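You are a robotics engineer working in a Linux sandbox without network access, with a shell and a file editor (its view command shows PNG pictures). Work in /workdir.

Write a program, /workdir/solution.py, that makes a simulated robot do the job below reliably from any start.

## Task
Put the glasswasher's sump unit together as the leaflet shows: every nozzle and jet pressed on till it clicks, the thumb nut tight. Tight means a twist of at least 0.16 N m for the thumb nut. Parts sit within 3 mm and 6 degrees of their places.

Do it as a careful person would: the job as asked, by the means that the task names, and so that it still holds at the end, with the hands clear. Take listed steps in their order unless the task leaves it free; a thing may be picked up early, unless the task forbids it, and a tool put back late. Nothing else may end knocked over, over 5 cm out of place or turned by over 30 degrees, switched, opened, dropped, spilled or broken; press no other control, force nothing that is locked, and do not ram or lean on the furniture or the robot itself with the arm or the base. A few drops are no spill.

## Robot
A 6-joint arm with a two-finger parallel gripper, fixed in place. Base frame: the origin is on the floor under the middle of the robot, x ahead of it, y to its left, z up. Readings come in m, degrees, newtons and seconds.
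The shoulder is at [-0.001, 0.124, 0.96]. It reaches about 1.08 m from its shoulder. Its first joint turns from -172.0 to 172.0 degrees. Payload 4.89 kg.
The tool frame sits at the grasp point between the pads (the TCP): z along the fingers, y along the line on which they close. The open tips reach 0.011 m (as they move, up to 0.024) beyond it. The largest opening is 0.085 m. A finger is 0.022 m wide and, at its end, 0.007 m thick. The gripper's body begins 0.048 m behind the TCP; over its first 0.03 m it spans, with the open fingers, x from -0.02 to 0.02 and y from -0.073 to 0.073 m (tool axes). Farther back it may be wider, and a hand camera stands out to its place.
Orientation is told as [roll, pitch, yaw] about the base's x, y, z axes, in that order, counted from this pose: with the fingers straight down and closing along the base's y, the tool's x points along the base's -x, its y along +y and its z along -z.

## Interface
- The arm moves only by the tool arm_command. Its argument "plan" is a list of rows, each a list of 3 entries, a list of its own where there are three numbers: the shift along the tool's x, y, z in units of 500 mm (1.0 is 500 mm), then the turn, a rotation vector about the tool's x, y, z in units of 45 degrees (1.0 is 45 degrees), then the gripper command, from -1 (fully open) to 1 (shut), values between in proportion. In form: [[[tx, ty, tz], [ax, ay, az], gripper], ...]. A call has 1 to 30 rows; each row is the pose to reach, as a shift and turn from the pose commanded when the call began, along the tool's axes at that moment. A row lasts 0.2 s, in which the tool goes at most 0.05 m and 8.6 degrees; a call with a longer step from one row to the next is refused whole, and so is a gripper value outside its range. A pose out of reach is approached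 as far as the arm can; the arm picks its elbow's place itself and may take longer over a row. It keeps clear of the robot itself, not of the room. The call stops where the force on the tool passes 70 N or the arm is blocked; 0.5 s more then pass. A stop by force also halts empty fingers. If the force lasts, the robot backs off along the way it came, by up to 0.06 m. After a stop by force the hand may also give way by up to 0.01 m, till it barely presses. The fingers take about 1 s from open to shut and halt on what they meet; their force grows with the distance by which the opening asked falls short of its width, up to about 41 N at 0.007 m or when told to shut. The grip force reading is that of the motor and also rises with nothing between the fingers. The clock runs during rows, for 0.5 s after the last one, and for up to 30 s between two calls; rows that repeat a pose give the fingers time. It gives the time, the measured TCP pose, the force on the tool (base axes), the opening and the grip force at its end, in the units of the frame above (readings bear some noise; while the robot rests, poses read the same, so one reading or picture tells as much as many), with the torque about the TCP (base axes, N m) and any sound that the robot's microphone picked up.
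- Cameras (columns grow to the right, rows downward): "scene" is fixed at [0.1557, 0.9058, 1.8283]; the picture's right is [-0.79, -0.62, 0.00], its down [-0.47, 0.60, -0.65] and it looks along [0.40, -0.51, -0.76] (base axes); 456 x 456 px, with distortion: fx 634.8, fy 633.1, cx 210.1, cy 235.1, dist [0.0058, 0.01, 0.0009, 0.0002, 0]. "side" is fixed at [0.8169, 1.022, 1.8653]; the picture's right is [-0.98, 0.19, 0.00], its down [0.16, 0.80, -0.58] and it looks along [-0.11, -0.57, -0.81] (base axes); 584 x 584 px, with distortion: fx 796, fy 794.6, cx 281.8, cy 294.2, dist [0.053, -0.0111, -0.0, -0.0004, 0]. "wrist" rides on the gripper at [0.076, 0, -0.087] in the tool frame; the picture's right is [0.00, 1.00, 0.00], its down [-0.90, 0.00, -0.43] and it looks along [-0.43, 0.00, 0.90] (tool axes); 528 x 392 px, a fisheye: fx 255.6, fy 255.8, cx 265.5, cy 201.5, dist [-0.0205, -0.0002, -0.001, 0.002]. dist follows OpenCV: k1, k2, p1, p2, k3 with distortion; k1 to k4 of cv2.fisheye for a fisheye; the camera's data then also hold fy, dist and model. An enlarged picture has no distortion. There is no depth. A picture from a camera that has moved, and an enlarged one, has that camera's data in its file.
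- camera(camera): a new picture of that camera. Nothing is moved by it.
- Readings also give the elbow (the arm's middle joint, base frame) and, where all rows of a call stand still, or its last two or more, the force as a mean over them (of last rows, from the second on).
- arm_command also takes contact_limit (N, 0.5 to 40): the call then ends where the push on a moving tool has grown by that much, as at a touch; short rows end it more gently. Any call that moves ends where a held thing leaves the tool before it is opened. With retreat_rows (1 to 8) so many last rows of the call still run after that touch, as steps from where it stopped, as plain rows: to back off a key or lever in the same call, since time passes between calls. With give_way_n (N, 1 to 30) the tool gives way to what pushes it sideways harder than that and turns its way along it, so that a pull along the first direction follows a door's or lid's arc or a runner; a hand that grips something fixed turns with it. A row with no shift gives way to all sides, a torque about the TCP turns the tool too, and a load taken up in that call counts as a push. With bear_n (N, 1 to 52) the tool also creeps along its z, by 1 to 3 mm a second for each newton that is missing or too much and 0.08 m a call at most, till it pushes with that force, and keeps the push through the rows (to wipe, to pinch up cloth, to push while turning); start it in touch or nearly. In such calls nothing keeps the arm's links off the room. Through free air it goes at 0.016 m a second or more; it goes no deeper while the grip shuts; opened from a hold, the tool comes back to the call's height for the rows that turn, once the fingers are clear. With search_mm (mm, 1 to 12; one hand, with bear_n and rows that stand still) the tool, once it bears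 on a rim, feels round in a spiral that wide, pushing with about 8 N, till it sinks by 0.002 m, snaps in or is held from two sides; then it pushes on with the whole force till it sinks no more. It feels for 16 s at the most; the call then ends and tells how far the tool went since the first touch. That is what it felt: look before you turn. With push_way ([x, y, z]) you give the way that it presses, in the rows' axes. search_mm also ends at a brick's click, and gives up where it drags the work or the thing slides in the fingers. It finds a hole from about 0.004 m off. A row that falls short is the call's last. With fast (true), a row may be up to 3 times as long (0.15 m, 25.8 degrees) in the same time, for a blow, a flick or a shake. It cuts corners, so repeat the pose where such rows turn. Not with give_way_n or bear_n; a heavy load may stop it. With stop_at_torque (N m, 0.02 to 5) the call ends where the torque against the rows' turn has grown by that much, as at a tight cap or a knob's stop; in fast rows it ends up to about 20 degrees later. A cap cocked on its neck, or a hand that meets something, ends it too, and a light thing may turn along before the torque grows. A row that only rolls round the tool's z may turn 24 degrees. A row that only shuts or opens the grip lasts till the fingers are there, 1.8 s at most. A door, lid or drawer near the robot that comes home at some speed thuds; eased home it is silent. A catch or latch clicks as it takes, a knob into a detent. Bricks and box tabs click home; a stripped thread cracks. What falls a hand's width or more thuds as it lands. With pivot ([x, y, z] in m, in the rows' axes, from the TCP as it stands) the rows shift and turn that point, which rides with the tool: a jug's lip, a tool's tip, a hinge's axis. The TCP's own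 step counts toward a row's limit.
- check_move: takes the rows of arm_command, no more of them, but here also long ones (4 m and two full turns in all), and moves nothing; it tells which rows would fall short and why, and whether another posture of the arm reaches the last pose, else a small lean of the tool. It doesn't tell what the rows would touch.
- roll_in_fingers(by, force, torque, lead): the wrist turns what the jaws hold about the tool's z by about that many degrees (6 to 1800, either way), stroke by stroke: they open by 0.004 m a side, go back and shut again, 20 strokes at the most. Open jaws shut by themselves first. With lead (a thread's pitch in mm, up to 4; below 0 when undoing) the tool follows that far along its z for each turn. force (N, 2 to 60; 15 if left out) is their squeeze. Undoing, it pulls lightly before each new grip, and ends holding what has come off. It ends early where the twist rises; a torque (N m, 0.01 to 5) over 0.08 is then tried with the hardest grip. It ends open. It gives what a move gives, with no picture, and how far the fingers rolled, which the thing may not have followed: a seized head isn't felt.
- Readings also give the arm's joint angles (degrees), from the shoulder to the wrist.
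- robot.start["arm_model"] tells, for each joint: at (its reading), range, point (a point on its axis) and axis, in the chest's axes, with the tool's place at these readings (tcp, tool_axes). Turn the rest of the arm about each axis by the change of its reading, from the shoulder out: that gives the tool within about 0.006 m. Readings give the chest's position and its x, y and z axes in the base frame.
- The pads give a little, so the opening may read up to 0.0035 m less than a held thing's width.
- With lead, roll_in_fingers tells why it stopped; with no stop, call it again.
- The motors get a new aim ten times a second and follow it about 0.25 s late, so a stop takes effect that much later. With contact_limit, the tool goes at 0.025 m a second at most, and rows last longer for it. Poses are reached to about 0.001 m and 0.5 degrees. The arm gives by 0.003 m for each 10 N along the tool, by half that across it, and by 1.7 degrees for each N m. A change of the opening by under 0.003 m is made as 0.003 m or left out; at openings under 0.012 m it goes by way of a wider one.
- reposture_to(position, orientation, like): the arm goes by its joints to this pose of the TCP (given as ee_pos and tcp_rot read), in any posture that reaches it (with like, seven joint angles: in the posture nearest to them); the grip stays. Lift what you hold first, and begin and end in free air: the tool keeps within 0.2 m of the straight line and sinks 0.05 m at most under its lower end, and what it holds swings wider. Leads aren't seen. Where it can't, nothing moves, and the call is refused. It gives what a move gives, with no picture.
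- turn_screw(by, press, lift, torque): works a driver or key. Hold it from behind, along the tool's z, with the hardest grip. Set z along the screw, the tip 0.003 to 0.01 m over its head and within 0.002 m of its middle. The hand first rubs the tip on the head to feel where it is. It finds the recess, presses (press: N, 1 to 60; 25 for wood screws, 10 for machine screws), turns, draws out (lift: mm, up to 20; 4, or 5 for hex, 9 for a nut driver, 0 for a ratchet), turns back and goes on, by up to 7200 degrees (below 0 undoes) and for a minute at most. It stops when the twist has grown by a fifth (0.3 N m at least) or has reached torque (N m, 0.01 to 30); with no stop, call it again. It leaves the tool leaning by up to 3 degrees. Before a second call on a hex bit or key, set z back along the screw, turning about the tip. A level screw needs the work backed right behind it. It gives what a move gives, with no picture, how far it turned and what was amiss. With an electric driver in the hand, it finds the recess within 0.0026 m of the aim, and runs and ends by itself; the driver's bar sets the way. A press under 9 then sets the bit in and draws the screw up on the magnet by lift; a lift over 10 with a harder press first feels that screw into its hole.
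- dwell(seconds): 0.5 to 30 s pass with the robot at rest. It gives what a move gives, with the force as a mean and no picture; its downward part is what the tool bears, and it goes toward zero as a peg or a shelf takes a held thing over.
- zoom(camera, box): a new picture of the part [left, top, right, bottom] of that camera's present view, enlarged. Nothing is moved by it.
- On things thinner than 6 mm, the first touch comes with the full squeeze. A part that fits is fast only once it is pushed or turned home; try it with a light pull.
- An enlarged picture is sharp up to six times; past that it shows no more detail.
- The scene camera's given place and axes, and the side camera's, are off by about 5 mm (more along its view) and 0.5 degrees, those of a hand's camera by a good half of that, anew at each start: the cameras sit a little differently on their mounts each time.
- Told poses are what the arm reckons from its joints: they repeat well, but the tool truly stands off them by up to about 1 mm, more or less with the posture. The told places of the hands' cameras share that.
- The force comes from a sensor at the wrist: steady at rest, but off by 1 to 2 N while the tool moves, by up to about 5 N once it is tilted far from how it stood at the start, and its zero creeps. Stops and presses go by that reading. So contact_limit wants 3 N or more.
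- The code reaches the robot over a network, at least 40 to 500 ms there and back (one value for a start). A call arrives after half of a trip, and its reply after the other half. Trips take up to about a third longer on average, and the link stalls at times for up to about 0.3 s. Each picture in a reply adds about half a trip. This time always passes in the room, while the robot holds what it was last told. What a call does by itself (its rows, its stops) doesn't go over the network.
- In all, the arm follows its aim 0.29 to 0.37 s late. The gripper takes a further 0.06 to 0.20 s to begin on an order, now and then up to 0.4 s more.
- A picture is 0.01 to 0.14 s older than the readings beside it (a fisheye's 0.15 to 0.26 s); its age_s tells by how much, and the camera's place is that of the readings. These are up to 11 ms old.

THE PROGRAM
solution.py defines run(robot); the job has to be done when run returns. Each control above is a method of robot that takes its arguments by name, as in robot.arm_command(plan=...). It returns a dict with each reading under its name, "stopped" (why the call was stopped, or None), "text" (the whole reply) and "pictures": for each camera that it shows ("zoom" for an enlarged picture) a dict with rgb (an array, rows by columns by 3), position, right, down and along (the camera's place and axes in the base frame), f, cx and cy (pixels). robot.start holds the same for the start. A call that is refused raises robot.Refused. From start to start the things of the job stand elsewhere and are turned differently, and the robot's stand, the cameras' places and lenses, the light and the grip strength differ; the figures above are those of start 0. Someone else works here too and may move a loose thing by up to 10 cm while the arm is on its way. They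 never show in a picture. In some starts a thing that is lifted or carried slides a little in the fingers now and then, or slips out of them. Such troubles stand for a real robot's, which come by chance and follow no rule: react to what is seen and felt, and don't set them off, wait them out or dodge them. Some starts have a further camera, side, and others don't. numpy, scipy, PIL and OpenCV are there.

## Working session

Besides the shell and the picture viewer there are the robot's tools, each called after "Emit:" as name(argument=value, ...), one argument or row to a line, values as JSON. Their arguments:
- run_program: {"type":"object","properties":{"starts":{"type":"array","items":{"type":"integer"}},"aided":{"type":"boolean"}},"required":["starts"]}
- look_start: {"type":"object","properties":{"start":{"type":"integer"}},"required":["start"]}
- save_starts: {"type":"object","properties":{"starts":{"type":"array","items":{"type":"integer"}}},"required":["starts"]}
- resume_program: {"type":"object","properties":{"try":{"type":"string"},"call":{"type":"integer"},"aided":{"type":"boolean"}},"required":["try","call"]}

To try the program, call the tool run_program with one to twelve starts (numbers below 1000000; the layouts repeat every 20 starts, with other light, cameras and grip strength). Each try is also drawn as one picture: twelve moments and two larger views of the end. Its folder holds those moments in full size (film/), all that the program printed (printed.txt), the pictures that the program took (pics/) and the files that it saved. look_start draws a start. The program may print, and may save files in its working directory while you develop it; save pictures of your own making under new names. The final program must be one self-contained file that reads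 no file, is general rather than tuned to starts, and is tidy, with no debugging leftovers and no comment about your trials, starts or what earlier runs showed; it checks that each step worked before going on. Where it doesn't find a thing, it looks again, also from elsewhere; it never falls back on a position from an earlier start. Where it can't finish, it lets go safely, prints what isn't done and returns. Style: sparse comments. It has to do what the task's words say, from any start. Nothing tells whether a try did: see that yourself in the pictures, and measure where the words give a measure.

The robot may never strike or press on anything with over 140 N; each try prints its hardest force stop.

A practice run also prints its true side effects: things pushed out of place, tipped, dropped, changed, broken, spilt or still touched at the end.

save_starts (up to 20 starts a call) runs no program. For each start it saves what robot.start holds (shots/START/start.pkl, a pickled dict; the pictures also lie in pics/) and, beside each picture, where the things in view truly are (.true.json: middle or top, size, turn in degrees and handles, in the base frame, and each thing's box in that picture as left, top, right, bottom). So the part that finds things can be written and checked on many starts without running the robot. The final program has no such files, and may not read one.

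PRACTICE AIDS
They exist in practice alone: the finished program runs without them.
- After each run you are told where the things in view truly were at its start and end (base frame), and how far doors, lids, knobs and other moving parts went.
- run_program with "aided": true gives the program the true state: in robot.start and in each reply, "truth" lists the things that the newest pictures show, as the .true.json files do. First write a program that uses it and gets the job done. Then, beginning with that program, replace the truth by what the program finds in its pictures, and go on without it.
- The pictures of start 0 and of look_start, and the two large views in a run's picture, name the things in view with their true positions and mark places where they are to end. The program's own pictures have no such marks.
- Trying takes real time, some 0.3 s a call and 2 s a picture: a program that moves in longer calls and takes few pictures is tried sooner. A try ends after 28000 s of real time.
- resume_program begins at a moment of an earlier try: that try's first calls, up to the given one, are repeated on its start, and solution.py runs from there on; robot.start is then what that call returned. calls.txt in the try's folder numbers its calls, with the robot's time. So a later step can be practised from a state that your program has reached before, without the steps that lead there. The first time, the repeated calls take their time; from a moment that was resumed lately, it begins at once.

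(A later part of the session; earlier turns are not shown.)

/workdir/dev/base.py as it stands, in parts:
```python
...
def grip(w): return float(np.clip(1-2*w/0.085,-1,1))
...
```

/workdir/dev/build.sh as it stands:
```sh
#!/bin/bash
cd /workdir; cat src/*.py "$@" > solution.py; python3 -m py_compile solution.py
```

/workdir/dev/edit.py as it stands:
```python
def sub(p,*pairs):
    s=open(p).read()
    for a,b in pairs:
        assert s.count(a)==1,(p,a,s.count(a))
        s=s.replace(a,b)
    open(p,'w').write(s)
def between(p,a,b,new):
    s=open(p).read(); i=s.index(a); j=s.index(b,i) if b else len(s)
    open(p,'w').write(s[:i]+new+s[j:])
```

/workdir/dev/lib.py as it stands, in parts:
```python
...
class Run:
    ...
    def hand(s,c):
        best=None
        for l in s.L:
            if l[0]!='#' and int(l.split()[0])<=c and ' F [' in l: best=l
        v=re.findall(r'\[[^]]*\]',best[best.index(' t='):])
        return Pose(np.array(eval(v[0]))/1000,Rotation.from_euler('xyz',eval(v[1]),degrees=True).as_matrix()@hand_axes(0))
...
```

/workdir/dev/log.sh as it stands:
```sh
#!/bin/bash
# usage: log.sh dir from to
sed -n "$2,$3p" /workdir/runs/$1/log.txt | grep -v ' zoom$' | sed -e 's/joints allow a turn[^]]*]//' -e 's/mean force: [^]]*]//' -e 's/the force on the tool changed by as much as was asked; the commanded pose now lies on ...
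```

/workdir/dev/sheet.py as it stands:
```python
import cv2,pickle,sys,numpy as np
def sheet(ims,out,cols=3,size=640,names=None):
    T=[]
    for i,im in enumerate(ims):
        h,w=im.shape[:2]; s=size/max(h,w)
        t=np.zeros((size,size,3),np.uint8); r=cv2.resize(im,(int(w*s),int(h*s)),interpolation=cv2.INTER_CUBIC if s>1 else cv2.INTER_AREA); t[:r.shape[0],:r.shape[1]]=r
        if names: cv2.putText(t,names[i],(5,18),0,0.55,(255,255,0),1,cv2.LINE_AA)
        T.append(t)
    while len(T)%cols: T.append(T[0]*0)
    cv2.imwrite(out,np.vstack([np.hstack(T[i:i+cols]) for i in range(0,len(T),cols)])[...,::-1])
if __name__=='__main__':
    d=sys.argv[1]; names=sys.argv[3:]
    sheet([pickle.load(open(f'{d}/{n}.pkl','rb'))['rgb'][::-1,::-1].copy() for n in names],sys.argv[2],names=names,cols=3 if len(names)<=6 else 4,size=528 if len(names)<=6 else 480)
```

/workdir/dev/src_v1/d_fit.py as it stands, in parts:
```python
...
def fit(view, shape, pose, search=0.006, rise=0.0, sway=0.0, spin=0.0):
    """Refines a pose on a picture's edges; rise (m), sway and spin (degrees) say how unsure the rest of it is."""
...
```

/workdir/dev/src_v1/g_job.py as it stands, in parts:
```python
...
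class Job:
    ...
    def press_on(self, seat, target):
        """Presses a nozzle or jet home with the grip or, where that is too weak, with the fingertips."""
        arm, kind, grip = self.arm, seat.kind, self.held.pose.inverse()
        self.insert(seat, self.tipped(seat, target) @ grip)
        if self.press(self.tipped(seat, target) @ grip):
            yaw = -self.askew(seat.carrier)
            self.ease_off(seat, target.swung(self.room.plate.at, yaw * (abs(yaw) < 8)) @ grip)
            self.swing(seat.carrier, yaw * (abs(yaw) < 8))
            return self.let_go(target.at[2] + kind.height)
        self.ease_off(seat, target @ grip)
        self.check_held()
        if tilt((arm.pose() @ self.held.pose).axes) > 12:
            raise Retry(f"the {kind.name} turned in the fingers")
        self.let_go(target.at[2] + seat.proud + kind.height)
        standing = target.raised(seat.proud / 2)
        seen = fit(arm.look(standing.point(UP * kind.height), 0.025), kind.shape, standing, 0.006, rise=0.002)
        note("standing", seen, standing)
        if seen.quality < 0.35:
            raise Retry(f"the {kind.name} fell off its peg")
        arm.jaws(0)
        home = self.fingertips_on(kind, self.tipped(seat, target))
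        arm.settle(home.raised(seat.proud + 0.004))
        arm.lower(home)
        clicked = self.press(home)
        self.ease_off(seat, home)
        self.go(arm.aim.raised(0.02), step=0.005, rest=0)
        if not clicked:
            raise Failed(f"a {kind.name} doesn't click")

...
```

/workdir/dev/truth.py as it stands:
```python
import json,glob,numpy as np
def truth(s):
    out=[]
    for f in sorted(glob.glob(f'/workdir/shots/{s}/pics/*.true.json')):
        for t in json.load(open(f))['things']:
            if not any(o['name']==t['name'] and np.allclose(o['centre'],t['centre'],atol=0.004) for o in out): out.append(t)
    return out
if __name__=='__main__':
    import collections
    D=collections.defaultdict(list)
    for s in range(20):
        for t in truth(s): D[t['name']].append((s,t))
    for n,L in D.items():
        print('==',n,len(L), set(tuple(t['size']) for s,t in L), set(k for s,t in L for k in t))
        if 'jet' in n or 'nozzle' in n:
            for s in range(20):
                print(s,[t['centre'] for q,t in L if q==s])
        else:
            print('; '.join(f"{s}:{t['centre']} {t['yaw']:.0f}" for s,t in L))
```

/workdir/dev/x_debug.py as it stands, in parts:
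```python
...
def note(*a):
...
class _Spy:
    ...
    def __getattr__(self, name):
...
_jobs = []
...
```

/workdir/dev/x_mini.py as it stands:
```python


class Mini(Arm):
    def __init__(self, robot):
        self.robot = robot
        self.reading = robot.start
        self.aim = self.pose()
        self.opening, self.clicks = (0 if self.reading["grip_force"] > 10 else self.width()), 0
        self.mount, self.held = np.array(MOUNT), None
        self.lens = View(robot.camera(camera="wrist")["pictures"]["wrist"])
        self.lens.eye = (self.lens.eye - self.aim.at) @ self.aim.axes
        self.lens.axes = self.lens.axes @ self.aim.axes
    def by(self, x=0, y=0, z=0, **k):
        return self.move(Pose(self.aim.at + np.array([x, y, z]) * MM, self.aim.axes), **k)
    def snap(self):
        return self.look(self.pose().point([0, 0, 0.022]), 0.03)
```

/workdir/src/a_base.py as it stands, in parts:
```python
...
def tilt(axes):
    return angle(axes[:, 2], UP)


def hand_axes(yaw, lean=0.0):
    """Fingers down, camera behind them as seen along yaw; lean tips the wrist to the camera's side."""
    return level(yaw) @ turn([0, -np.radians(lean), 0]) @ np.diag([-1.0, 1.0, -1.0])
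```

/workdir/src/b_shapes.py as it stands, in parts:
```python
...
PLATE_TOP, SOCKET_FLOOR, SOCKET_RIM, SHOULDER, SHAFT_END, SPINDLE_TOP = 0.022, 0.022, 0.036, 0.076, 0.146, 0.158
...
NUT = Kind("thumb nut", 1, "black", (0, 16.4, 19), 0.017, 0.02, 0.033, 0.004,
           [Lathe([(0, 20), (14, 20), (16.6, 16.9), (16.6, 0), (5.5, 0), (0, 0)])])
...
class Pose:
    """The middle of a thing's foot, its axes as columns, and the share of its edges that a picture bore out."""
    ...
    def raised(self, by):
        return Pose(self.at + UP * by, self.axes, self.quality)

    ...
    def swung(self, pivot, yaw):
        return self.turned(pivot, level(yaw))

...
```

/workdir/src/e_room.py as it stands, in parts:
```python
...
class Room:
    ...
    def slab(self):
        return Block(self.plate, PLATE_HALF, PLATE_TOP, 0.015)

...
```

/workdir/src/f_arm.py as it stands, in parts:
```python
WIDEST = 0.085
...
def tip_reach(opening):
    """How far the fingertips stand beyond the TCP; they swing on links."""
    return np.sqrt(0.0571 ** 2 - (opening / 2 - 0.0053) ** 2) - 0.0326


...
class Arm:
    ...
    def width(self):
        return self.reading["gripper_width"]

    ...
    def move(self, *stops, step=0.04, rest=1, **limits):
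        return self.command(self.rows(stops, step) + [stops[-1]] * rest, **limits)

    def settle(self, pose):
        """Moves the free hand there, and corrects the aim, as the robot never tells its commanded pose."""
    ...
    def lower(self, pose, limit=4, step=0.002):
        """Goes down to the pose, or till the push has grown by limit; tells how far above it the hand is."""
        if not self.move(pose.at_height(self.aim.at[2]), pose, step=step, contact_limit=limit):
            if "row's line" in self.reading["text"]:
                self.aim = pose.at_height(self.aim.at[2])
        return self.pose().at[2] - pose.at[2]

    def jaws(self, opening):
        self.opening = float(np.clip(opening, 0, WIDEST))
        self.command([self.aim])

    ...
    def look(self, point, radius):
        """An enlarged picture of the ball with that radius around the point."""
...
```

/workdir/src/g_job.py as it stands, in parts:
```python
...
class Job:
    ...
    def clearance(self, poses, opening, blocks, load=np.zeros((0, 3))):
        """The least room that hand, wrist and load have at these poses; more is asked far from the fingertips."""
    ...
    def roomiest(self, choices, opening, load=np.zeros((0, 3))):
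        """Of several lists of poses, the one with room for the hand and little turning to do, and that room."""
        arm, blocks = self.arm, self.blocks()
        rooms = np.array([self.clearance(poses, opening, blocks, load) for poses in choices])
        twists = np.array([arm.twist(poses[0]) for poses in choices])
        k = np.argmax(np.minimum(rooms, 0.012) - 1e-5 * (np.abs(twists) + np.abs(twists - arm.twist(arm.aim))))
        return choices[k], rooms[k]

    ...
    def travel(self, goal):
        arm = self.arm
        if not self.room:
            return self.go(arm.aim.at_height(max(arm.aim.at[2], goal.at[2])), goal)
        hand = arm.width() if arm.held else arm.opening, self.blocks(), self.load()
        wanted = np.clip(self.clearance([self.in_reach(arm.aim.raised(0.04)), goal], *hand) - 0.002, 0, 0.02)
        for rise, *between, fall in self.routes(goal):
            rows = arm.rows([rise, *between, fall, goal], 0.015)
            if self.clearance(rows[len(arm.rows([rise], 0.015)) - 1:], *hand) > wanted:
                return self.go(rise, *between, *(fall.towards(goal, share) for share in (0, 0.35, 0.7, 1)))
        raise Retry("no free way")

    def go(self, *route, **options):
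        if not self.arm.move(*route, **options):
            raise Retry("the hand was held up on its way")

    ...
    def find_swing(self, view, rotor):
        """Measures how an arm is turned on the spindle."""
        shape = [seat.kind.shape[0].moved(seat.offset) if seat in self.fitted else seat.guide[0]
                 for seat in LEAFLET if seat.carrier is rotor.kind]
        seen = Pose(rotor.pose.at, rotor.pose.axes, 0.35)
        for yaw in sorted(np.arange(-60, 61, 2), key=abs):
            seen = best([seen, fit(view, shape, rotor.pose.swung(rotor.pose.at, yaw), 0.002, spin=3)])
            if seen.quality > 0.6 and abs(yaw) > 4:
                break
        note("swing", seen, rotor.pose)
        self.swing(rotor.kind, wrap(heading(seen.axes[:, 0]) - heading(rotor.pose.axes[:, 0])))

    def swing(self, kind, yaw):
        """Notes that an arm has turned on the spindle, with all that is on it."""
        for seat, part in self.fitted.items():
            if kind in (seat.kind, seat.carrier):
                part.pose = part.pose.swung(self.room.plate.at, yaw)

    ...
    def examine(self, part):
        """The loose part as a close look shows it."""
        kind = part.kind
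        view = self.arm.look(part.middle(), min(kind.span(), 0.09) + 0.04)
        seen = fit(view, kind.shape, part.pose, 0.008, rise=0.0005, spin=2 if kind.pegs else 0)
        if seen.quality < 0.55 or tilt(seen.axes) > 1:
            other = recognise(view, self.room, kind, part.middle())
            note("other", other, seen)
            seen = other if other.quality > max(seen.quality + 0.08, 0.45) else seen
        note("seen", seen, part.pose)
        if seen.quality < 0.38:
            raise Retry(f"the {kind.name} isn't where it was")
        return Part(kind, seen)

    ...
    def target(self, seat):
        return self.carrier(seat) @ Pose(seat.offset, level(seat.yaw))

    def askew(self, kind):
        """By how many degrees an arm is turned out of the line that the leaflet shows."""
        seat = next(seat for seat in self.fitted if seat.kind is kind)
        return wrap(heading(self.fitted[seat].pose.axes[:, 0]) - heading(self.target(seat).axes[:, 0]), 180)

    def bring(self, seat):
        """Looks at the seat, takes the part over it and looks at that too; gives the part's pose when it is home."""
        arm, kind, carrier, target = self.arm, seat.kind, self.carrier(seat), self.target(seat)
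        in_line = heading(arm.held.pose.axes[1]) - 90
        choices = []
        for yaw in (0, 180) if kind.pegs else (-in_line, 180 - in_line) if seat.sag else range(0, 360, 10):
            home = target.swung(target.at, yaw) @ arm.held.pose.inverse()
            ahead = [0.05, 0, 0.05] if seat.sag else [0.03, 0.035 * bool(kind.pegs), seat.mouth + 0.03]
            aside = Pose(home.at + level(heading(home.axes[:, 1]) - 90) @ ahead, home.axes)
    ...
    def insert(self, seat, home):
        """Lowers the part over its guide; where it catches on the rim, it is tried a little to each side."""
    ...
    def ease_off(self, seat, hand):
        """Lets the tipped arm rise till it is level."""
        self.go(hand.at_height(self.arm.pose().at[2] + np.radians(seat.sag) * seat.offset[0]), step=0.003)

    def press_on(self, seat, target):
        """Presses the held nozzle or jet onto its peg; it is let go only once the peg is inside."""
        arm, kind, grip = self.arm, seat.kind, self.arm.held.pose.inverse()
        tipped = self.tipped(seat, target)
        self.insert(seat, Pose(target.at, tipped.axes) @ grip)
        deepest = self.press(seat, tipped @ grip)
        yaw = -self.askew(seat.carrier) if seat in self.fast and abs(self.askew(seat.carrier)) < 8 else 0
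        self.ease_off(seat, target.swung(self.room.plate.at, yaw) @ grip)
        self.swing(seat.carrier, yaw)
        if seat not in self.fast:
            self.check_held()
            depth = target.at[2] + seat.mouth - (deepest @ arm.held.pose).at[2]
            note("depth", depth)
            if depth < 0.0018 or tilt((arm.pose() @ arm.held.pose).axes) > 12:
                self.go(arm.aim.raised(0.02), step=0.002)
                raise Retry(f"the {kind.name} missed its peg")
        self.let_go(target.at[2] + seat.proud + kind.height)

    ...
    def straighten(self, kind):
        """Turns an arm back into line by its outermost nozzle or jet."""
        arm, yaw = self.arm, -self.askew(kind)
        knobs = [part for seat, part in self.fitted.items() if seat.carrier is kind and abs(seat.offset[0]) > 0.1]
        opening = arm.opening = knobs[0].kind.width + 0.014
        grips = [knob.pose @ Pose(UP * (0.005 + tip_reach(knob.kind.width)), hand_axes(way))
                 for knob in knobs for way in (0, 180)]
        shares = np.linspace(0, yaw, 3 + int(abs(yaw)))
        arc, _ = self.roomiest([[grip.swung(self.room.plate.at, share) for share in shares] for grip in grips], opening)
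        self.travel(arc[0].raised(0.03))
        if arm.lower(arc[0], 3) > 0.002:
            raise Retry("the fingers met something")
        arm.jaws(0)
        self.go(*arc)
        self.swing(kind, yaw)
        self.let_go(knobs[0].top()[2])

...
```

View /workdir/runs/027_start51/film.png

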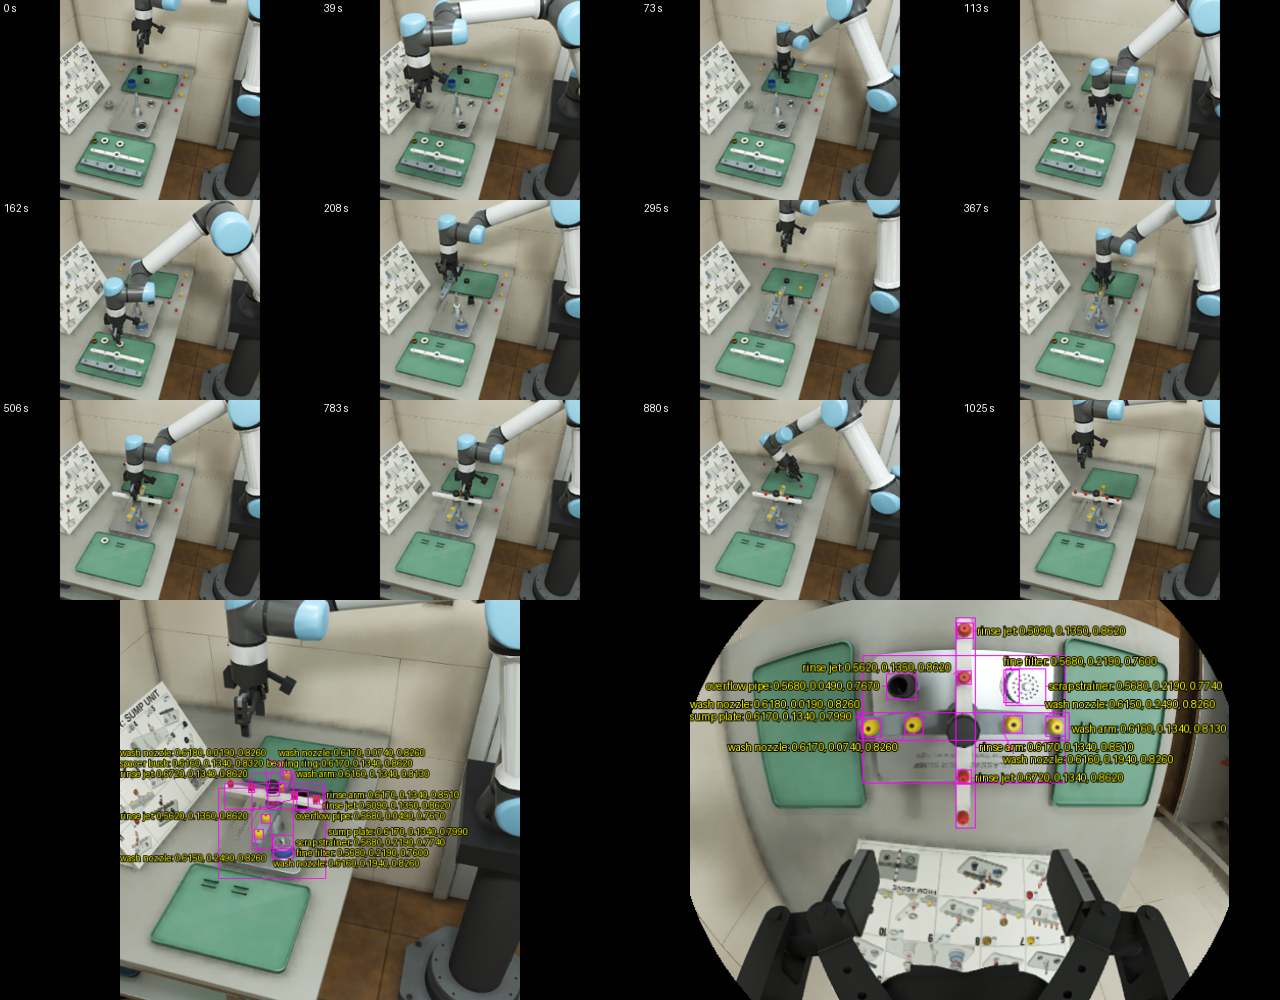

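```bash
cd /workdir && cat > dev/c.sh <<'EOF'
#!/bin/bash
# usage: c.sh dir fromcall tocall [width]
a=$(grep -n "^$2 " /workdir/runs/$1/log.txt | cut -d: -f1); b=$(grep -n "^$3 " /workdir/runs/$1/log.txt | cut -d: -f1)
/workdir/dev/log.sh $1 $a $((b+2)) ${4:-200}
EOF
chmod +x dev/c.sh; dev/c.sh 027_start47 234 252; echo; dev/c.sh 027_start51 401 420; echo; dev/c.sh 027_start54 171 180;  python3 - <<'EOF'
import sys; sys.path.insert(0,'dev')
from lib import *
ims=[];lab=[]
for d,a,b in (('47',234,252),('51',400,420),('54',171,182)):
    r=Run('027_start'+d)
    for c in r.files:
        if a<=c<=b: ims.append(cv2.imread(r.files[c])[::-1,::-1,::-1].copy()); lab.append(f'{d}:{c}')
sheet(ims,'dev/a.png',5,280,lab)
EOF
```

```text
234 mv 6 t=414 [615.0 249.7 869.4] [-0.3 0.9 90.3] F [-0.8 -0.8 -0.3] M [0.12 -0.12 0.03] w=19.6 | 
# held q=0.70 at=[-0.4 0.1 26.2] d=[0.2 0.0 0.0] r=[0.3 0.1 -0.1]
236 mv 3 t=416 [615.1 251.7 856.4] [-0.1 4.9 90.3] F [-1.4 -1.1 -0.3] M [0.16 -0.19 0.04] w=19.6 | 
237 mv 2 t=418 [616.0 251.2 857.4] [-0.1 4.9 90.3] F [-1.2 -0.8 -0.6] M [0.13 -0.17 0.03] w=19.6 | 
238 mv 12 lim=4 t=421 [615.9 251.7 846.2] [-0.2 4.9 90.3] F [-1.6 -1.5 0.6] M [0.18 -0.2 0.04] w=19.6 |  stopped in row 12: TOUCH
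# left 1.2
239 mv 2 t=422 [615.9 252.0 844.2] [-0.6 4.9 90.3] F [-1.5 -1.2 10.9] M [0.2 -0.24 0.04] w=19.6 | 
240 mv 1 t=423 [615.9 252.2 843.7] [-0.7 5.0 90.3] F [-1.5 -1.6 16.5] M [0.12 -0.25 0.05] w=19.6 | 
241 mv 1 t=424 [616.3 251.9 842.7] [-0.9 5.0 90.3] F [-1.6 -1.1 22.3] M [0.06 -0.24 0.06] w=19.6 | 
242 mv 1 t=425 [616.1 252.2 842.0] [-1.1 4.9 90.3] F [-1.4 -1.3 26.8] M [0.15 -0.36 0.09] w=20.0 | 
243 mv 1 t=426 [616.4 252.3 840.1] [-1.1 4.9 90.3] F [-1.3 0.6 28.0] M [0.13 -0.33 0.08] w=19.6 | 
244 mv 1 t=427 [616.6 252.4 838.7] [-1.4 4.9 90.3] F [-0.1 1.1 31.8] M [0.11 -0.45 0.06] w=19.6 | 
245 mv 1 t=428 [616.1 252.4 837.9] [-1.7 4.8 90.3] F [0.4 1.5 37.0] M [0.14 -0.54 0.11] w=19.6 | 
246 mv 1 t=429 [616.3 252.4 837.5] [-2.0 4.9 90.2] F [-0.1 1.1 42.3] M [0.09 -0.64 0.08] w=19.6 | 
247 mv 1 t=430 [616.4 252.5 837.0] [-2.2 4.9 90.2] F [-0.7 2.3 48.0] M [0.11 -0.66 0.06] w=19.6 | 
248 mv 1 t=431 [616.3 252.4 836.7] [-2.3 4.8 90.2] F [-2.9 2.4 52.9] M [0.06 -0.67 0.09] w=19.6 | 
249 mv 4 t=432 [616.7 252.5 841.2] [-0.6 5.1 90.2] F [-2.1 -3.5 11.8] M [0.07 -0.32 -0.02] w=19.6 | 
# clicked 0 5.6
250 mv 6 t=434 [616.1 250.0 849.8] [0.0 0.7 90.3] F [-1.1 -0.8 -0.8] M [0.12 -0.14 0.02] w=19.6 | 
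# held q=0.77 at=[-0.4 0.1 23.2] d=[-0.0 -0.0 -3.0] r=[0.9 2.4 0.0]
# depth -0.7
252 mv 11 t=438 [616.1 250.0 870.0] [0.0 0.7 90.3] F [-0.7 -0.8 -1.0] M [0.1 -0.09 -0.02] w=19.6 | 
# RETRY the wash nozzle missed its peg
253 mv 4 t=440 [615.8 249.9 899.9] [0.0 0.7 90.3] F [-1.2 -0.9 -1.1] M [0.13 -0.17 0.0] w=19.6 | 

401 mv 4 t=843 [508.0 133.1 937.0] [0.0 -0.1 0.4] F [1.1 1.1 -0.3] M [-0.16 0.14 -0.01] w=14.8 | 
# set down 2 1 50.0
402 mv 16 t=848 [558.3 -133.6 774.8] [0.1 -2.1 -30.0] F [0.8 0.2 0.3] M [-0.05 0.11 0.02] w=14.8 | 
403 mv 2 t=849 [558.5 -133.7 761.6] [0.1 -2.1 -30.0] F [0.4 0.0 0.2] M [-0.01 0.03 0.03] w=14.8 | 
404 mv 15 lim=3 t=852 [558.3 -133.8 752.3] [0.1 -2.1 -30.0] F [1.2 0.2 0.6] M [-0.04 0.16 0.02] w=14.8 |  stopped in row 10: TOUCH
405 mv 1 t=853 [558.3 -133.8 752.3] [0.1 -2.1 -30.0] F [1.1 0.2 0.3] M [-0.05 0.15 0.02] w=18.4 |  
406 mv 1 t=854 [558.3 -133.8 752.3] [0.1 -2.1 -30.0] F [1.1 0.3 0.7] M [-0.06 0.14 0.02] w=26.4 |  
407 mv 3 t=855 [558.2 -133.5 810.4] [0.1 -2.1 -30.0] F [0.5 0.5 0.4] M [-0.09 0.06 0.01] w=26.4 | 
# ---- rinse jet
408 mv 10 t=858 [634.1 -133.5 991.8] [0.0 0.1 0.1] F [0.5 0.5 0.2] M [-0.08 0.06 0.01] w=85.2 | 
# scan rinse jet q=0.97 at=[557.8 -134.0 725.6] d=[-0.1 -0.2 -8.0] r=[-1.3 -0.0 -0.0]
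# grasp 0 [-0.0 -0.0 26.0] 51.7
411 mv 12 t=863 [558.0 -134.0 795.9] [-0.2 0.0 -29.7] F [0.9 1.1 1.4] M [-0.16 0.1 0.02] w=28.4 | 
# other q=0.71 at=[556.0 -132.3 741.8] d=[-2.5 1.8 16.2] r=[0.1 175.2 -5.4]
# seen q=0.71 at=[556.0 -132.3 741.8] d=[-1.8 1.6 16.2] r=[0.1 175.2 -5.4]
# RETRY the rinse jet doesn't lie as it seemed
413 mv 4 t=865 [557.5 -133.6 826.4] [-0.2 0.0 -29.7] F [0.5 -0.4 0.0] M [0.03 0.04 0.0] w=28.4 | 
# ---- rinse jet
# grasp 42 [-5.0 -0.0 20.0] 44.5
414 mv 25 t=880 [572.9 -132.9 797.9] [-0.2 -41.8 -179.7] F [0.6 1.2 -1.5] M [-0.1 0.18 0.12] w=28.4 | 
# other q=0.85 at=[557.9 -133.7 725.9] d=[-5.9 -0.9 -15.9] r=[-0.0 -175.0 4.1]
# seen q=0.85 at=[557.9 -133.7 725.9] d=[1.9 -1.4 -15.9] r=[-0.0 -175.0 4.1]
# RETRY the rinse jet doesn't lie as it seemed
416 mv 4 t=883 [573.0 -132.7 828.0] [-0.3 -41.8 -179.7] F [0.3 0.4 -2.4] M [-0.01 0.24 0.01] w=28.4 | 
# ---- rinse jet
# grasp 0 [-0.0 -0.0 26.0] 52.0
417 mv 28 t=889 [557.7 -133.6 796.6] [0.1 -0.2 -29.9] F [0.2 0.4 0.5] M [-0.06 0.0 0.03] w=28.4 | 
# seen q=0.67 at=[558.5 -134.0 725.9] d=[0.5 -0.3 0.0] r=[0.0 -0.0 -0.0]
419 mv 4 t=891 [558.2 -134.1 772.4] [0.1 -0.1 -29.9] F [1.4 0.5 0.4] M [-0.09 0.2 0.04] w=28.4 | 
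420 mv 8 lim=4 t=894 [558.9 -134.2 752.8] [0.1 -0.2 -29.9] F [1.1 0.3 0.9] M [-0.04 0.14 0.03] w=28.4 | 
421 mv 1 t=895 [558.9 -134.2 752.8] [0.1 -0.2 -29.9] F [1.3 0.2 0.7] M [-0.03 0.16 0.03] w=14.8 |  
422 mv 3 t=896 [558.6 -133.9 792.2] [0.1 -0.1 -29.9] F [1.0 0.6 0.1] M [-0.09 0.13 0.0] w=14.8 | 

171 mv 17 t=323 [579.6 -88.8 789.9] [0.0 -0.1 -50.0] F [0.9 0.0 0.6] M [-0.01 0.13 0.0] w=33.2 | 
# seen q=0.72 at=[580.0 -88.2 719.5] d=[0.1 0.3 0.0] r=[0.0 -0.0 -0.0]
173 mv 4 t=325 [580.0 -88.1 765.5] [0.0 -0.1 -50.0] F [0.8 -0.5 0.6] M [0.07 0.1 0.01] w=33.2 | 
174 mv 7 lim=4 t=327 [579.9 -88.3 745.9] [0.0 -0.1 -50.0] F [1.0 -0.2 0.6] M [0.03 0.14 0.01] w=33.2 | 
175 mv 1 t=329 [579.9 -88.3 745.9] [0.0 -0.1 -50.0] F [1.1 -0.2 0.6] M [0.03 0.15 0.01] w=0.0 |  
176 mv 1 t=330 [579.9 -88.3 745.9] [0.0 -0.1 -50.0] F [1.0 -0.1 0.4] M [0.03 0.13 0.01] w=34.0 |  
# RETRY the fingers didn't get the wash nozzle
177 mv 4 t=332 [579.7 -88.3 775.9] [0.0 -0.1 -50.0] F [1.0 0.0 -0.6] M [0.0 0.14 -0.02] w=34.0 | 
# ---- wash nozzle
178 mv 15 t=336 [655.3 -89.5 992.1] [0.1 0.2 -0.6] F [0.7 0.2 -0.3] M [-0.04 0.1 -0.01] w=85.3 | 
# scan wash nozzle q=0.90 at=[594.2 5.6 719.4] d=[0.1 0.7 -8.0] r=[0.3 -0.2 0.0]
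# grasp 0 [-0.0 0.0 26.0] 26.1
```

View /workdir/dev/a.png

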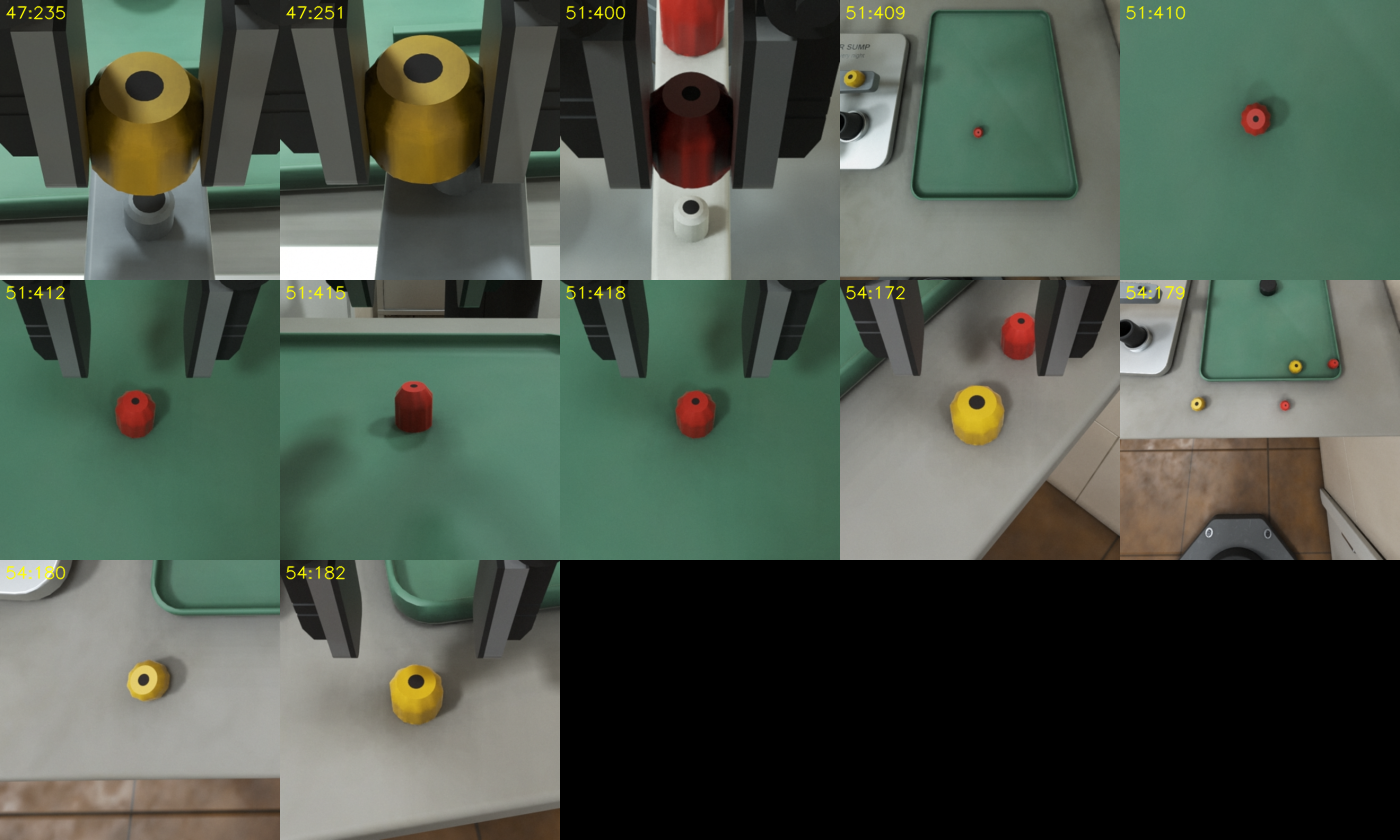

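```bash
cd /workdir && tail -1 runs/027_start53/log.txt; grep -n "roll_in" runs/027_start53/log.txt | cut -c1-420; grep -h "roll_in" runs/02[57]_start*/log.txt | sed 's/.*| //' | sed 's/joints allow a turn[^]]*]//' | cut -c1-200 | sort | uniq -c | sort -rn | head -30; M=$(tail -1 runs/027_start53/log.txt | grep -o '\[.*\]'); cat > dev/x_e.py <<EOF
MOUNT=$M
def run(robot):
    arm=Mini(_Spy(robot))
    arm.opening=0.045
    home=Pose(np.array([0.5555,-0.051,0.72+SHAFT_END+0.006+tip_reach(0.033)]),hand_axes(0))
    arm.move(home.raised(0.05))
    seen=fit(arm.look(np.array([0.5555,-0.051,0.88]),0.03),NUT.shape,Pose(np.array([0.5555,-0.051,0.72+SHAFT_END]),np.eye(3)),0.004)
    home.at[:2]=seen.at[:2]
    arm.settle(home.raised(0.025)); arm.lower(home); arm.jaws(0)
    m0=arm.reading["moment"][2]
    arm.snap()
    out=[]
    for yaw in [-1,-2,-3,-4,-2,0,1,2,3,4,5,6,8,10,13,16,20,25,30,40,50,60]:
        arm.move(home.swung(home.at,yaw),rest=2)
        out.append("%d:%.2f"%(yaw,arm.reading["moment"][2]-m0))
    arm.snap()
    print(*out)
    arm.jaws(0.045); arm.by(z=60)
EOF
dev/build.sh dev/x_debug.py dev/x_mini.py dev/x_e.py
```

```text
# mount [0.001409042546902484, -0.0005214000799626596, -0.008332772855641435, -0.0016574126120933825, -0.00199681755993077, 0.0011010010211019038] cpu 42
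426:313 roll_in_fingers by=1800 force=20 torque=0.28 lead=1.5 t=647 [555.1, -50.7, 898.8] [0.4, 0.0, -169.1] F [0.2, -1.0, -0.2] M [0.14, 0.02, 0.01] w=50.4 | mean force: [0.39, -0.79, -0.2] fingers rolled: 1050.0 strokes: 7
427:314 roll_in_fingers by=1800 force=20 torque=0.28 lead=1.5 t=715 [555.8, -50.4, 895.4] [0.6, -0.1, -168.6] F [0.2, -0.6, -0.3] M [0.09, 0.03, 0.0] w=50.4 | mean force: [0.3, -0.58, -0.14] fingers rolled: 900.0 strokes: 6
428:315 roll_in_fingers by=1800 force=20 torque=0.28 lead=1.5 t=753 [555.5, -50.4, 895.5] [-0.5, -0.3, -29.3] F [0.0, -0.5, -0.4] M [0.07, -0.01, -0.01] w=50.1 | mean force: [-0.1, -0.4, -0.41] fingers rolled: 203.0 strokes: 4 stopped: the twist at the wrist rose to the torque asked for
      1 mean force: [1.56, -0.23, 1.13] fingers rolled: 201.0 strokes: 4 stopped: the twist at the wrist rose to the torque asked for
      1 mean force: [1.52, -0.33, 0.91] fingers rolled: 900.0 strokes: 6
      1 mean force: [1.18, -0.41, 0.86] fingers rolled: 1050.0 strokes: 7
      1 mean force: [0.93, 0.08, 0.32] fingers rolled: 1050.0 strokes: 7
      1 mean force: [0.67, 0.59, -0.07] fingers rolled: 1050.0 strokes: 7
      1 mean force: [0.6, 0.06, 0.19] fingers rolled: 900.0 strokes: 6
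      1 mean force: [0.5, 0.36, -0.2] fingers rolled: 202.0 strokes: 4 stopped: the twist at the wrist rose to the torque asked for
      1 mean force: [0.48, 0.5, -0.11] fingers rolled: 203.0 strokes: 4 stopped: the twist at the wrist rose to the torque asked for
      1 mean force: [0.44, 0.01, 0.02] fingers rolled: 204.0 strokes: 4 stopped: the twist at the wrist rose to the torque asked for
      1 mean force: [0.39, -0.79, -0.2] fingers rolled: 1050.0 strokes: 7
      1 mean force: [0.3, -0.58, -0.14] fingers rolled: 900.0 strokes: 6
      1 mean force: [0.26, 0.29, -0.19] fingers rolled: 900.0 strokes: 6
      1 mean force: [0.25, 0.74, 0.19] fingers rolled: 384.0 strokes: 5 stopped: the twist at the wrist rose to the torque asked for
      1 mean force: [0.07, -0.07, 0.25] fingers rolled: 1050.0 strokes: 7
      1 mean force: [0.06, 0.74, 0.31] fingers rolled: 900.0 strokes: 6
      1 mean force: [0.02, 0.02, -0.09] fingers rolled: 900.0 strokes: 6
      1 mean force: [0.01, 0.3, 0.11] fingers rolled: 870.0 strokes: 6
      1 mean force: [-0.72, -1.26, -0.03] fingers rolled: 204.0 strokes: 4 stopped: the twist at the wrist rose to the torque asked for
      1 mean force: [-0.7, -0.17, 0.47] fingers rolled: 1050.0 strokes: 7
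      1 mean force: [-0.58, -1.3, 0.27] fingers rolled: 900.0 strokes: 6
      1 mean force: [-0.58, -0.03, 0.35] fingers rolled: 1050.0 strokes: 7
      1 mean force: [-0.51, -0.96, 0.18] fingers rolled: 1050.0 strokes: 7
      1 mean force: [-0.48, -0.23, 0.85] fingers rolled: 900.0 strokes: 6
      1 mean force: [-0.41, -0.2, 0.65] fingers rolled: 205.0 strokes: 4 stopped: the twist at the wrist rose to the torque asked for
      1 mean force: [-0.24, 0.59, 0.78] fingers rolled: 204.0 strokes: 4 stopped: the twist at the wrist rose to the torque asked for
      1 mean force: [-0.19, 0.39, 0.06] fingers rolled: 900.0 strokes: 6
      1 mean force: [-0.16, 0.29, 0.5] fingers rolled: 900.0 strokes: 6
      1 mean force: [-0.16, 0.16, 0.7] fingers rolled: 214.0 strokes: 4 stopped: the twist at the wrist rose to the torque asked for
      1 mean force: [-0.1, -0.4, -0.41] fingers rolled: 203.0 strokes: 4 stopped: the twist at the wrist rose to the torque asked for
      1 mean force: [-0.09, 0.26, 0.14] fingers rolled: 1050.0 strokes: 7
```

Emit:
resume_program(
  try="027_start53",
  call=428,
)

```text
start 53: the program ran to its end; ended at 998 s after 32 calls; force stops 0; side effects: none; picture: runs/028_start53/film.png
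truly, at the start (base frame, m): sump plate middle [0.556, -0.051, 0.799], turned -90.0 degrees; fine filter middle [0.675, -0.294, 0.744], turned -90.0 degrees; scrap strainer middle [0.614, -0.539, 0.74], turned -111.0 degrees; overflow pipe middle [0.399, -0.333, 0.745], turned 154.0 degrees; bearing ring middle [0.687, 0.166, 0.736], turned -88.0 degrees; wash arm middle [0.596, 0.296, 0.739], turned -178.0 degrees; spacer bush middle [0.473, 0.128, 0.734], turned -131.0 degrees; rinse arm middle [0.599, 0.228, 0.737], turned -178.0 degrees; bearing ring middle [0.612, 0.162, 0.736], turned -88.0 degrees; wash nozzle middle [0.745, -0.003, 0.728], turned 157.0 degrees; wash nozzle middle [0.742, -0.088, 0.728], turned -104.0 degrees; wash nozzle middle [0.414, -0.185, 0.728], turned -19.0 degrees; wash nozzle middle [0.79, -0.5, 0.728], turned -42.0 degrees; rinse jet middle [0.835, -0.354, 0.728], turned 163.0 degrees; rinse jet middle [0.383, -0.096, 0.728], turned 79.0 degrees; rinse jet middle [0.458, -0.433, 0.734], turned 17.0 degrees
truly, at the end (base frame, m): sump plate middle [0.556, -0.051, 0.799], turned -90.0 degrees; fine filter middle [0.506, 0.034, 0.76], turned -70.0 degrees; scrap strainer middle [0.507, 0.035, 0.774], turned -71.0 degrees; overflow pipe middle [0.506, -0.136, 0.767], turned -175.0 degrees; bearing ring middle [0.555, -0.051, 0.862], turned -107.0 degrees; wash arm middle [0.555, -0.051, 0.813], turned 90.0 degrees; spacer bush middle [0.555, -0.051, 0.832], turned -150.0 degrees; rinse arm middle [0.555, -0.051, 0.851], turned -180.0 degrees; bearing ring middle [0.555, -0.051, 0.797], turned -106.0 degrees; wash nozzle middle [0.555, 0.009, 0.826], turned -107.0 degrees; wash nozzle middle [0.556, -0.111, 0.826], turned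 175.0 degrees; wash nozzle middle [0.556, -0.166, 0.826], turned -109.0 degrees; wash nozzle middle [0.555, 0.064, 0.826], turned -73.0 degrees; rinse jet middle [0.447, -0.051, 0.862], turned -126.0 degrees; rinse jet middle [0.5, -0.051, 0.862], turned 87.0 degrees; rinse jet middle [0.61, -0.051, 0.862], turned 69.0 degrees
-1:0.29 -2:0.30 -3:0.29 -4:0.29 -2:-0.30 0:-0.29 1:-0.26 2:-0.28 3:-0.26 4:-0.28 5:-0.27 6:-0.26 8:-0.23 10:-0.21 13:-0.18 16:-0.16 20:-0.10 25:-0.04 30:-0.03 40:-0.03 50:-0.03 60:0.00
```

```bash
cd /workdir && python3 - <<'EOF'
import sys; sys.path.insert(0,'dev')
from edit import *
sub('src/g_job.py',
('tilt(seen.axes) > 1:','tilt(seen.axes) > 6:'),
('np.arange(-60, 61, 2), key=abs','np.arange(-180, 180, 2), key=abs'),
('''        yaw = -self.askew(seat.carrier) if seat in self.fast and abs(self.askew(seat.carrier)) < 8 else 0
        self.ease_off(seat, target.swung(self.room.plate.at, yaw) @ grip)
        self.swing(seat.carrier, yaw)
        if seat not in self.fast:
''','''        self.ease_off(seat, target @ grip)
        if seat in self.fast:
            self.line_up(seat.carrier)
        else:
'''),
('''    def bring(self, seat):''','''    def arc(self, kind, hand):
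        """The way of a hand that turns with an arm into line."""
        yaw = -self.askew(kind)
        return [hand.swung(self.room.plate.at, share) for share in np.linspace(0, yaw, 2 + int(abs(yaw)))]

    def line_up(self, kind):
        """Turns an arm into line by the nozzle or jet between the fingers."""
        arc = self.arc(kind, self.arm.aim)
        if self.clearance(arc, self.arm.width(), [self.room.slab()] + self.room.fences) > 0:
            self.go(*arc)
            self.swing(kind, -self.askew(kind))

    def bring(self, seat):'''),
('''        arm, yaw = self.arm, -self.askew(kind)
''','''        arm = self.arm
'''),
('''        shares = np.linspace(0, yaw, 3 + int(abs(yaw)))
        arc, _ = self.roomiest([[grip.swung(self.room.plate.at, share) for share in shares] for grip in grips], opening)
        self.travel(arc[0].raised(0.03))
        if arm.lower(arc[0], 3) > 0.002:
''','''        (grip, *_), _ = self.roomiest([self.arc(kind, grip) for grip in grips], opening)
        self.travel(grip.raised(0.03))
        if arm.lower(grip, 3) > 0.002:
'''),
('''        self.go(*arc)
        self.swing(kind, yaw)
''','''        self.line_up(kind)
'''),
('"""Turns an arm back into line by its outermost nozzle or jet."""','"""Takes an arm by its outermost nozzle or jet and lines it up."""'))
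EOF
for d in runs/02[157]_start* runs/011_start*; do grep -B3 -m2 -E "left the|leaves the|slipped out" $d/log.txt | grep -E " mv " | sed 's/F \[.*\] w=/w=/' | cut -c1-200 | sed "s|^|${d:5} |"; done
```

```text
021_start44 237 mv plan=5 t=456 [439.4, 369.2, 772.9] [0.1, -0.1, 0.0] w=40.3 | joints allow a turn about the tool's z of: [140.0, -200.0]
021_start44 238 mv plan=7 contact_limit=4 t=459 [440.3, 368.5, 753.6] [0.1, -0.1, 0.0] w=40.3 | joints allow a turn about the tool's z of: [140.0, -200.0]
021_start44 239 mv plan=1 t=461 [440.3, 368.5, 753.7] [0.1, -0.1, 0.0] w=25.9 | mean force: [-0.43, 0.49, 0.6] joints allow a turn about the tool's z of: [140.0, -200.0]
021_start44 240 mv plan=3 t=462 [439.9, 368.5, 793.2] [0.1, -0.1, 0.0] w=0.0 | joints allow a turn about the tool's z of: [140.0, -200.0] stopped in row 3: the held thing left the tool; the commanded pose is now 
021_start44 241 mv plan=3 t=464 [439.6, 368.5, 813.2] [0.1, -0.1, 0.0] w=0.0 | joints allow a turn about the tool's z of: [140.0, -200.0]
021_start44 242 mv plan=13 t=468 [596.9, 128.8, 935.4] [0.3, -0.2, -9.3] w=0.0 | joints allow a turn about the tool's z of: [160.0, -180.0]
021_start46 144 mv plan=7 contact_limit=4 t=241 [434.6, 53.1, 745.5] [-0.1, -0.3, -9.9] w=34.3 | joints allow a turn about the tool's z of: [170.0, -170.0]
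021_start46 145 mv plan=1 t=242 [434.6, 53.1, 745.6] [-0.1, -0.3, -9.9] w=19.6 | mean force: [-0.39, -0.28, 0.99] joints allow a turn about the tool's z of: [170.0, -170.0]
021_start46 146 mv plan=3 t=244 [434.1, 53.4, 785.8] [-0.1, -0.3, -9.9] w=19.6 | joints allow a turn about the tool's z of: [170.0, -170.0]
021_start46 147 mv plan=18 t=246 [479.6, 99.0, 882.6] [-0.3, 0.3, 14.3] w=0.0 | joints allow a turn about the tool's z of: [190.0, -150.0] heard: thud stopped in row 7: the held thing left the tool; the commanded
021_start46 148 mv plan=3 t=247 [479.5, 99.0, 902.3] [-0.3, 0.2, 14.3] w=0.0 | joints allow a turn about the tool's z of: [190.0, -150.0]
021_start46 149 mv plan=12 t=250 [620.9, 242.4, 882.4] [-0.2, -0.5, 90.1] w=0.0 | joints allow a turn about the tool's z of: [250.0, -90.0]
021_start49 232 mv plan=4 t=370 [541.9, -159.2, 781.3] [-0.2, 0.1, -30.0] w=33.9 | joints allow a turn about the tool's z of: [170.0, -170.0]
021_start49 233 mv plan=7 contact_limit=4 t=372 [542.4, -159.3, 761.5] [0.2, -0.1, -30.0] w=33.9 | joints allow a turn about the tool's z of: [170.0, -170.0]
021_start49 234 mv plan=1 t=374 [542.8, -159.3, 765.8] [0.3, -0.1, -30.0] w=0.0 | mean force: [-0.82, 0.4, 4.3] joints allow a turn about the tool's z of: [170.0, -170.0] stopped in row 1: the held thing left the
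025_start40 48 mv plan=1 t=84 [531.4, -237.8, 767.4] [0.2, -25.0, -69.9] w=31.2 | mean force: [1.07, 0.82, 0.98] joints allow a turn about the tool's z of: [140.0, -200.0]
025_start40 49 mv plan=3 t=86 [531.3, -237.6, 807.1] [0.2, -25.0, -69.9] w=31.2 | joints allow a turn about the tool's z of: [140.0, -200.0]
025_start40 50 mv plan=12 t=88 [614.9, 15.0, 833.8] [0.0, -25.3, -34.3] w=0.0 | joints allow a turn about the tool's z of: [150.0, -200.0] stopped in row 9: the held thing left the tool; the commanded pose is now
025_start46 469 mv plan=1 t=926 [619.3, -303.5, 748.5] [0.0, -17.9, -90.0] w=14.9 | mean force: [-0.7, 0.09, 1.71] joints allow a turn about the tool's z of: [120.0, -220.0]
025_start46 470 mv plan=3 t=927 [619.6, -303.8, 788.2] [0.0, -17.8, -90.0] w=14.9 | joints allow a turn about the tool's z of: [120.0, -220.0]
025_start46 471 mv plan=10 t=930 [556.2, -109.7, 779.6] [0.0, -18.0, -75.0] w=0.0 | joints allow a turn about the tool's z of: [120.0, -220.0] stopped in row 10: the held thing left the tool; the commanded pose i
```

```bash
cd /workdir && cat > dev/x_drop.py <<'EOF'
_Spy0 = _Spy
class _Spy(_Spy0):
    def __init__(self, robot):
        super().__init__(robot)
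        self.rng = np.random.default_rng(int(robot.start["pictures"]["wrist"]["rgb"].sum()) % 100000)
        self.todo = {k for k in DROP if self.rng.random() < DROP[k]}
    def arm_command(self, plan, **k):
        go = _Spy0.__getattr__(self, "arm_command"); arm = _jobs[0].arm
        if arm.held and arm.held.kind in self.todo and len(plan) > 6:
            self.todo.discard(arm.held.kind)
            n = int(self.rng.integers(1, min(9, len(plan) - 3)))
            note("RETRY DROP", arm.held.kind.name, n)
            g = 1 - 2 * (arm.width() + 0.014) / WIDEST
            go(plan=plan[:n] + [[a, b, g] for a, b, _ in plan[n:n + 2]] + [[*plan[n + 1][:2], g]] * 3)
            return go(plan=[[[0, 0, 0], [0, 0, 0], 1]])
        return go(plan=plan, **k)
EOF
echo 'DROP={PIPE:.5,STRAINER:.5,FILTER:.3,RING:.7,WASH_ARM:.7,RINSE_ARM:.8,NUT:.8,BUSH:.6,NOZZLE:.6,JET:.9}' > dev/x_e.py; dev/build.sh dev/x_debug.py dev/x_drop.py dev/x_e.py
```

```text
(no output)
```

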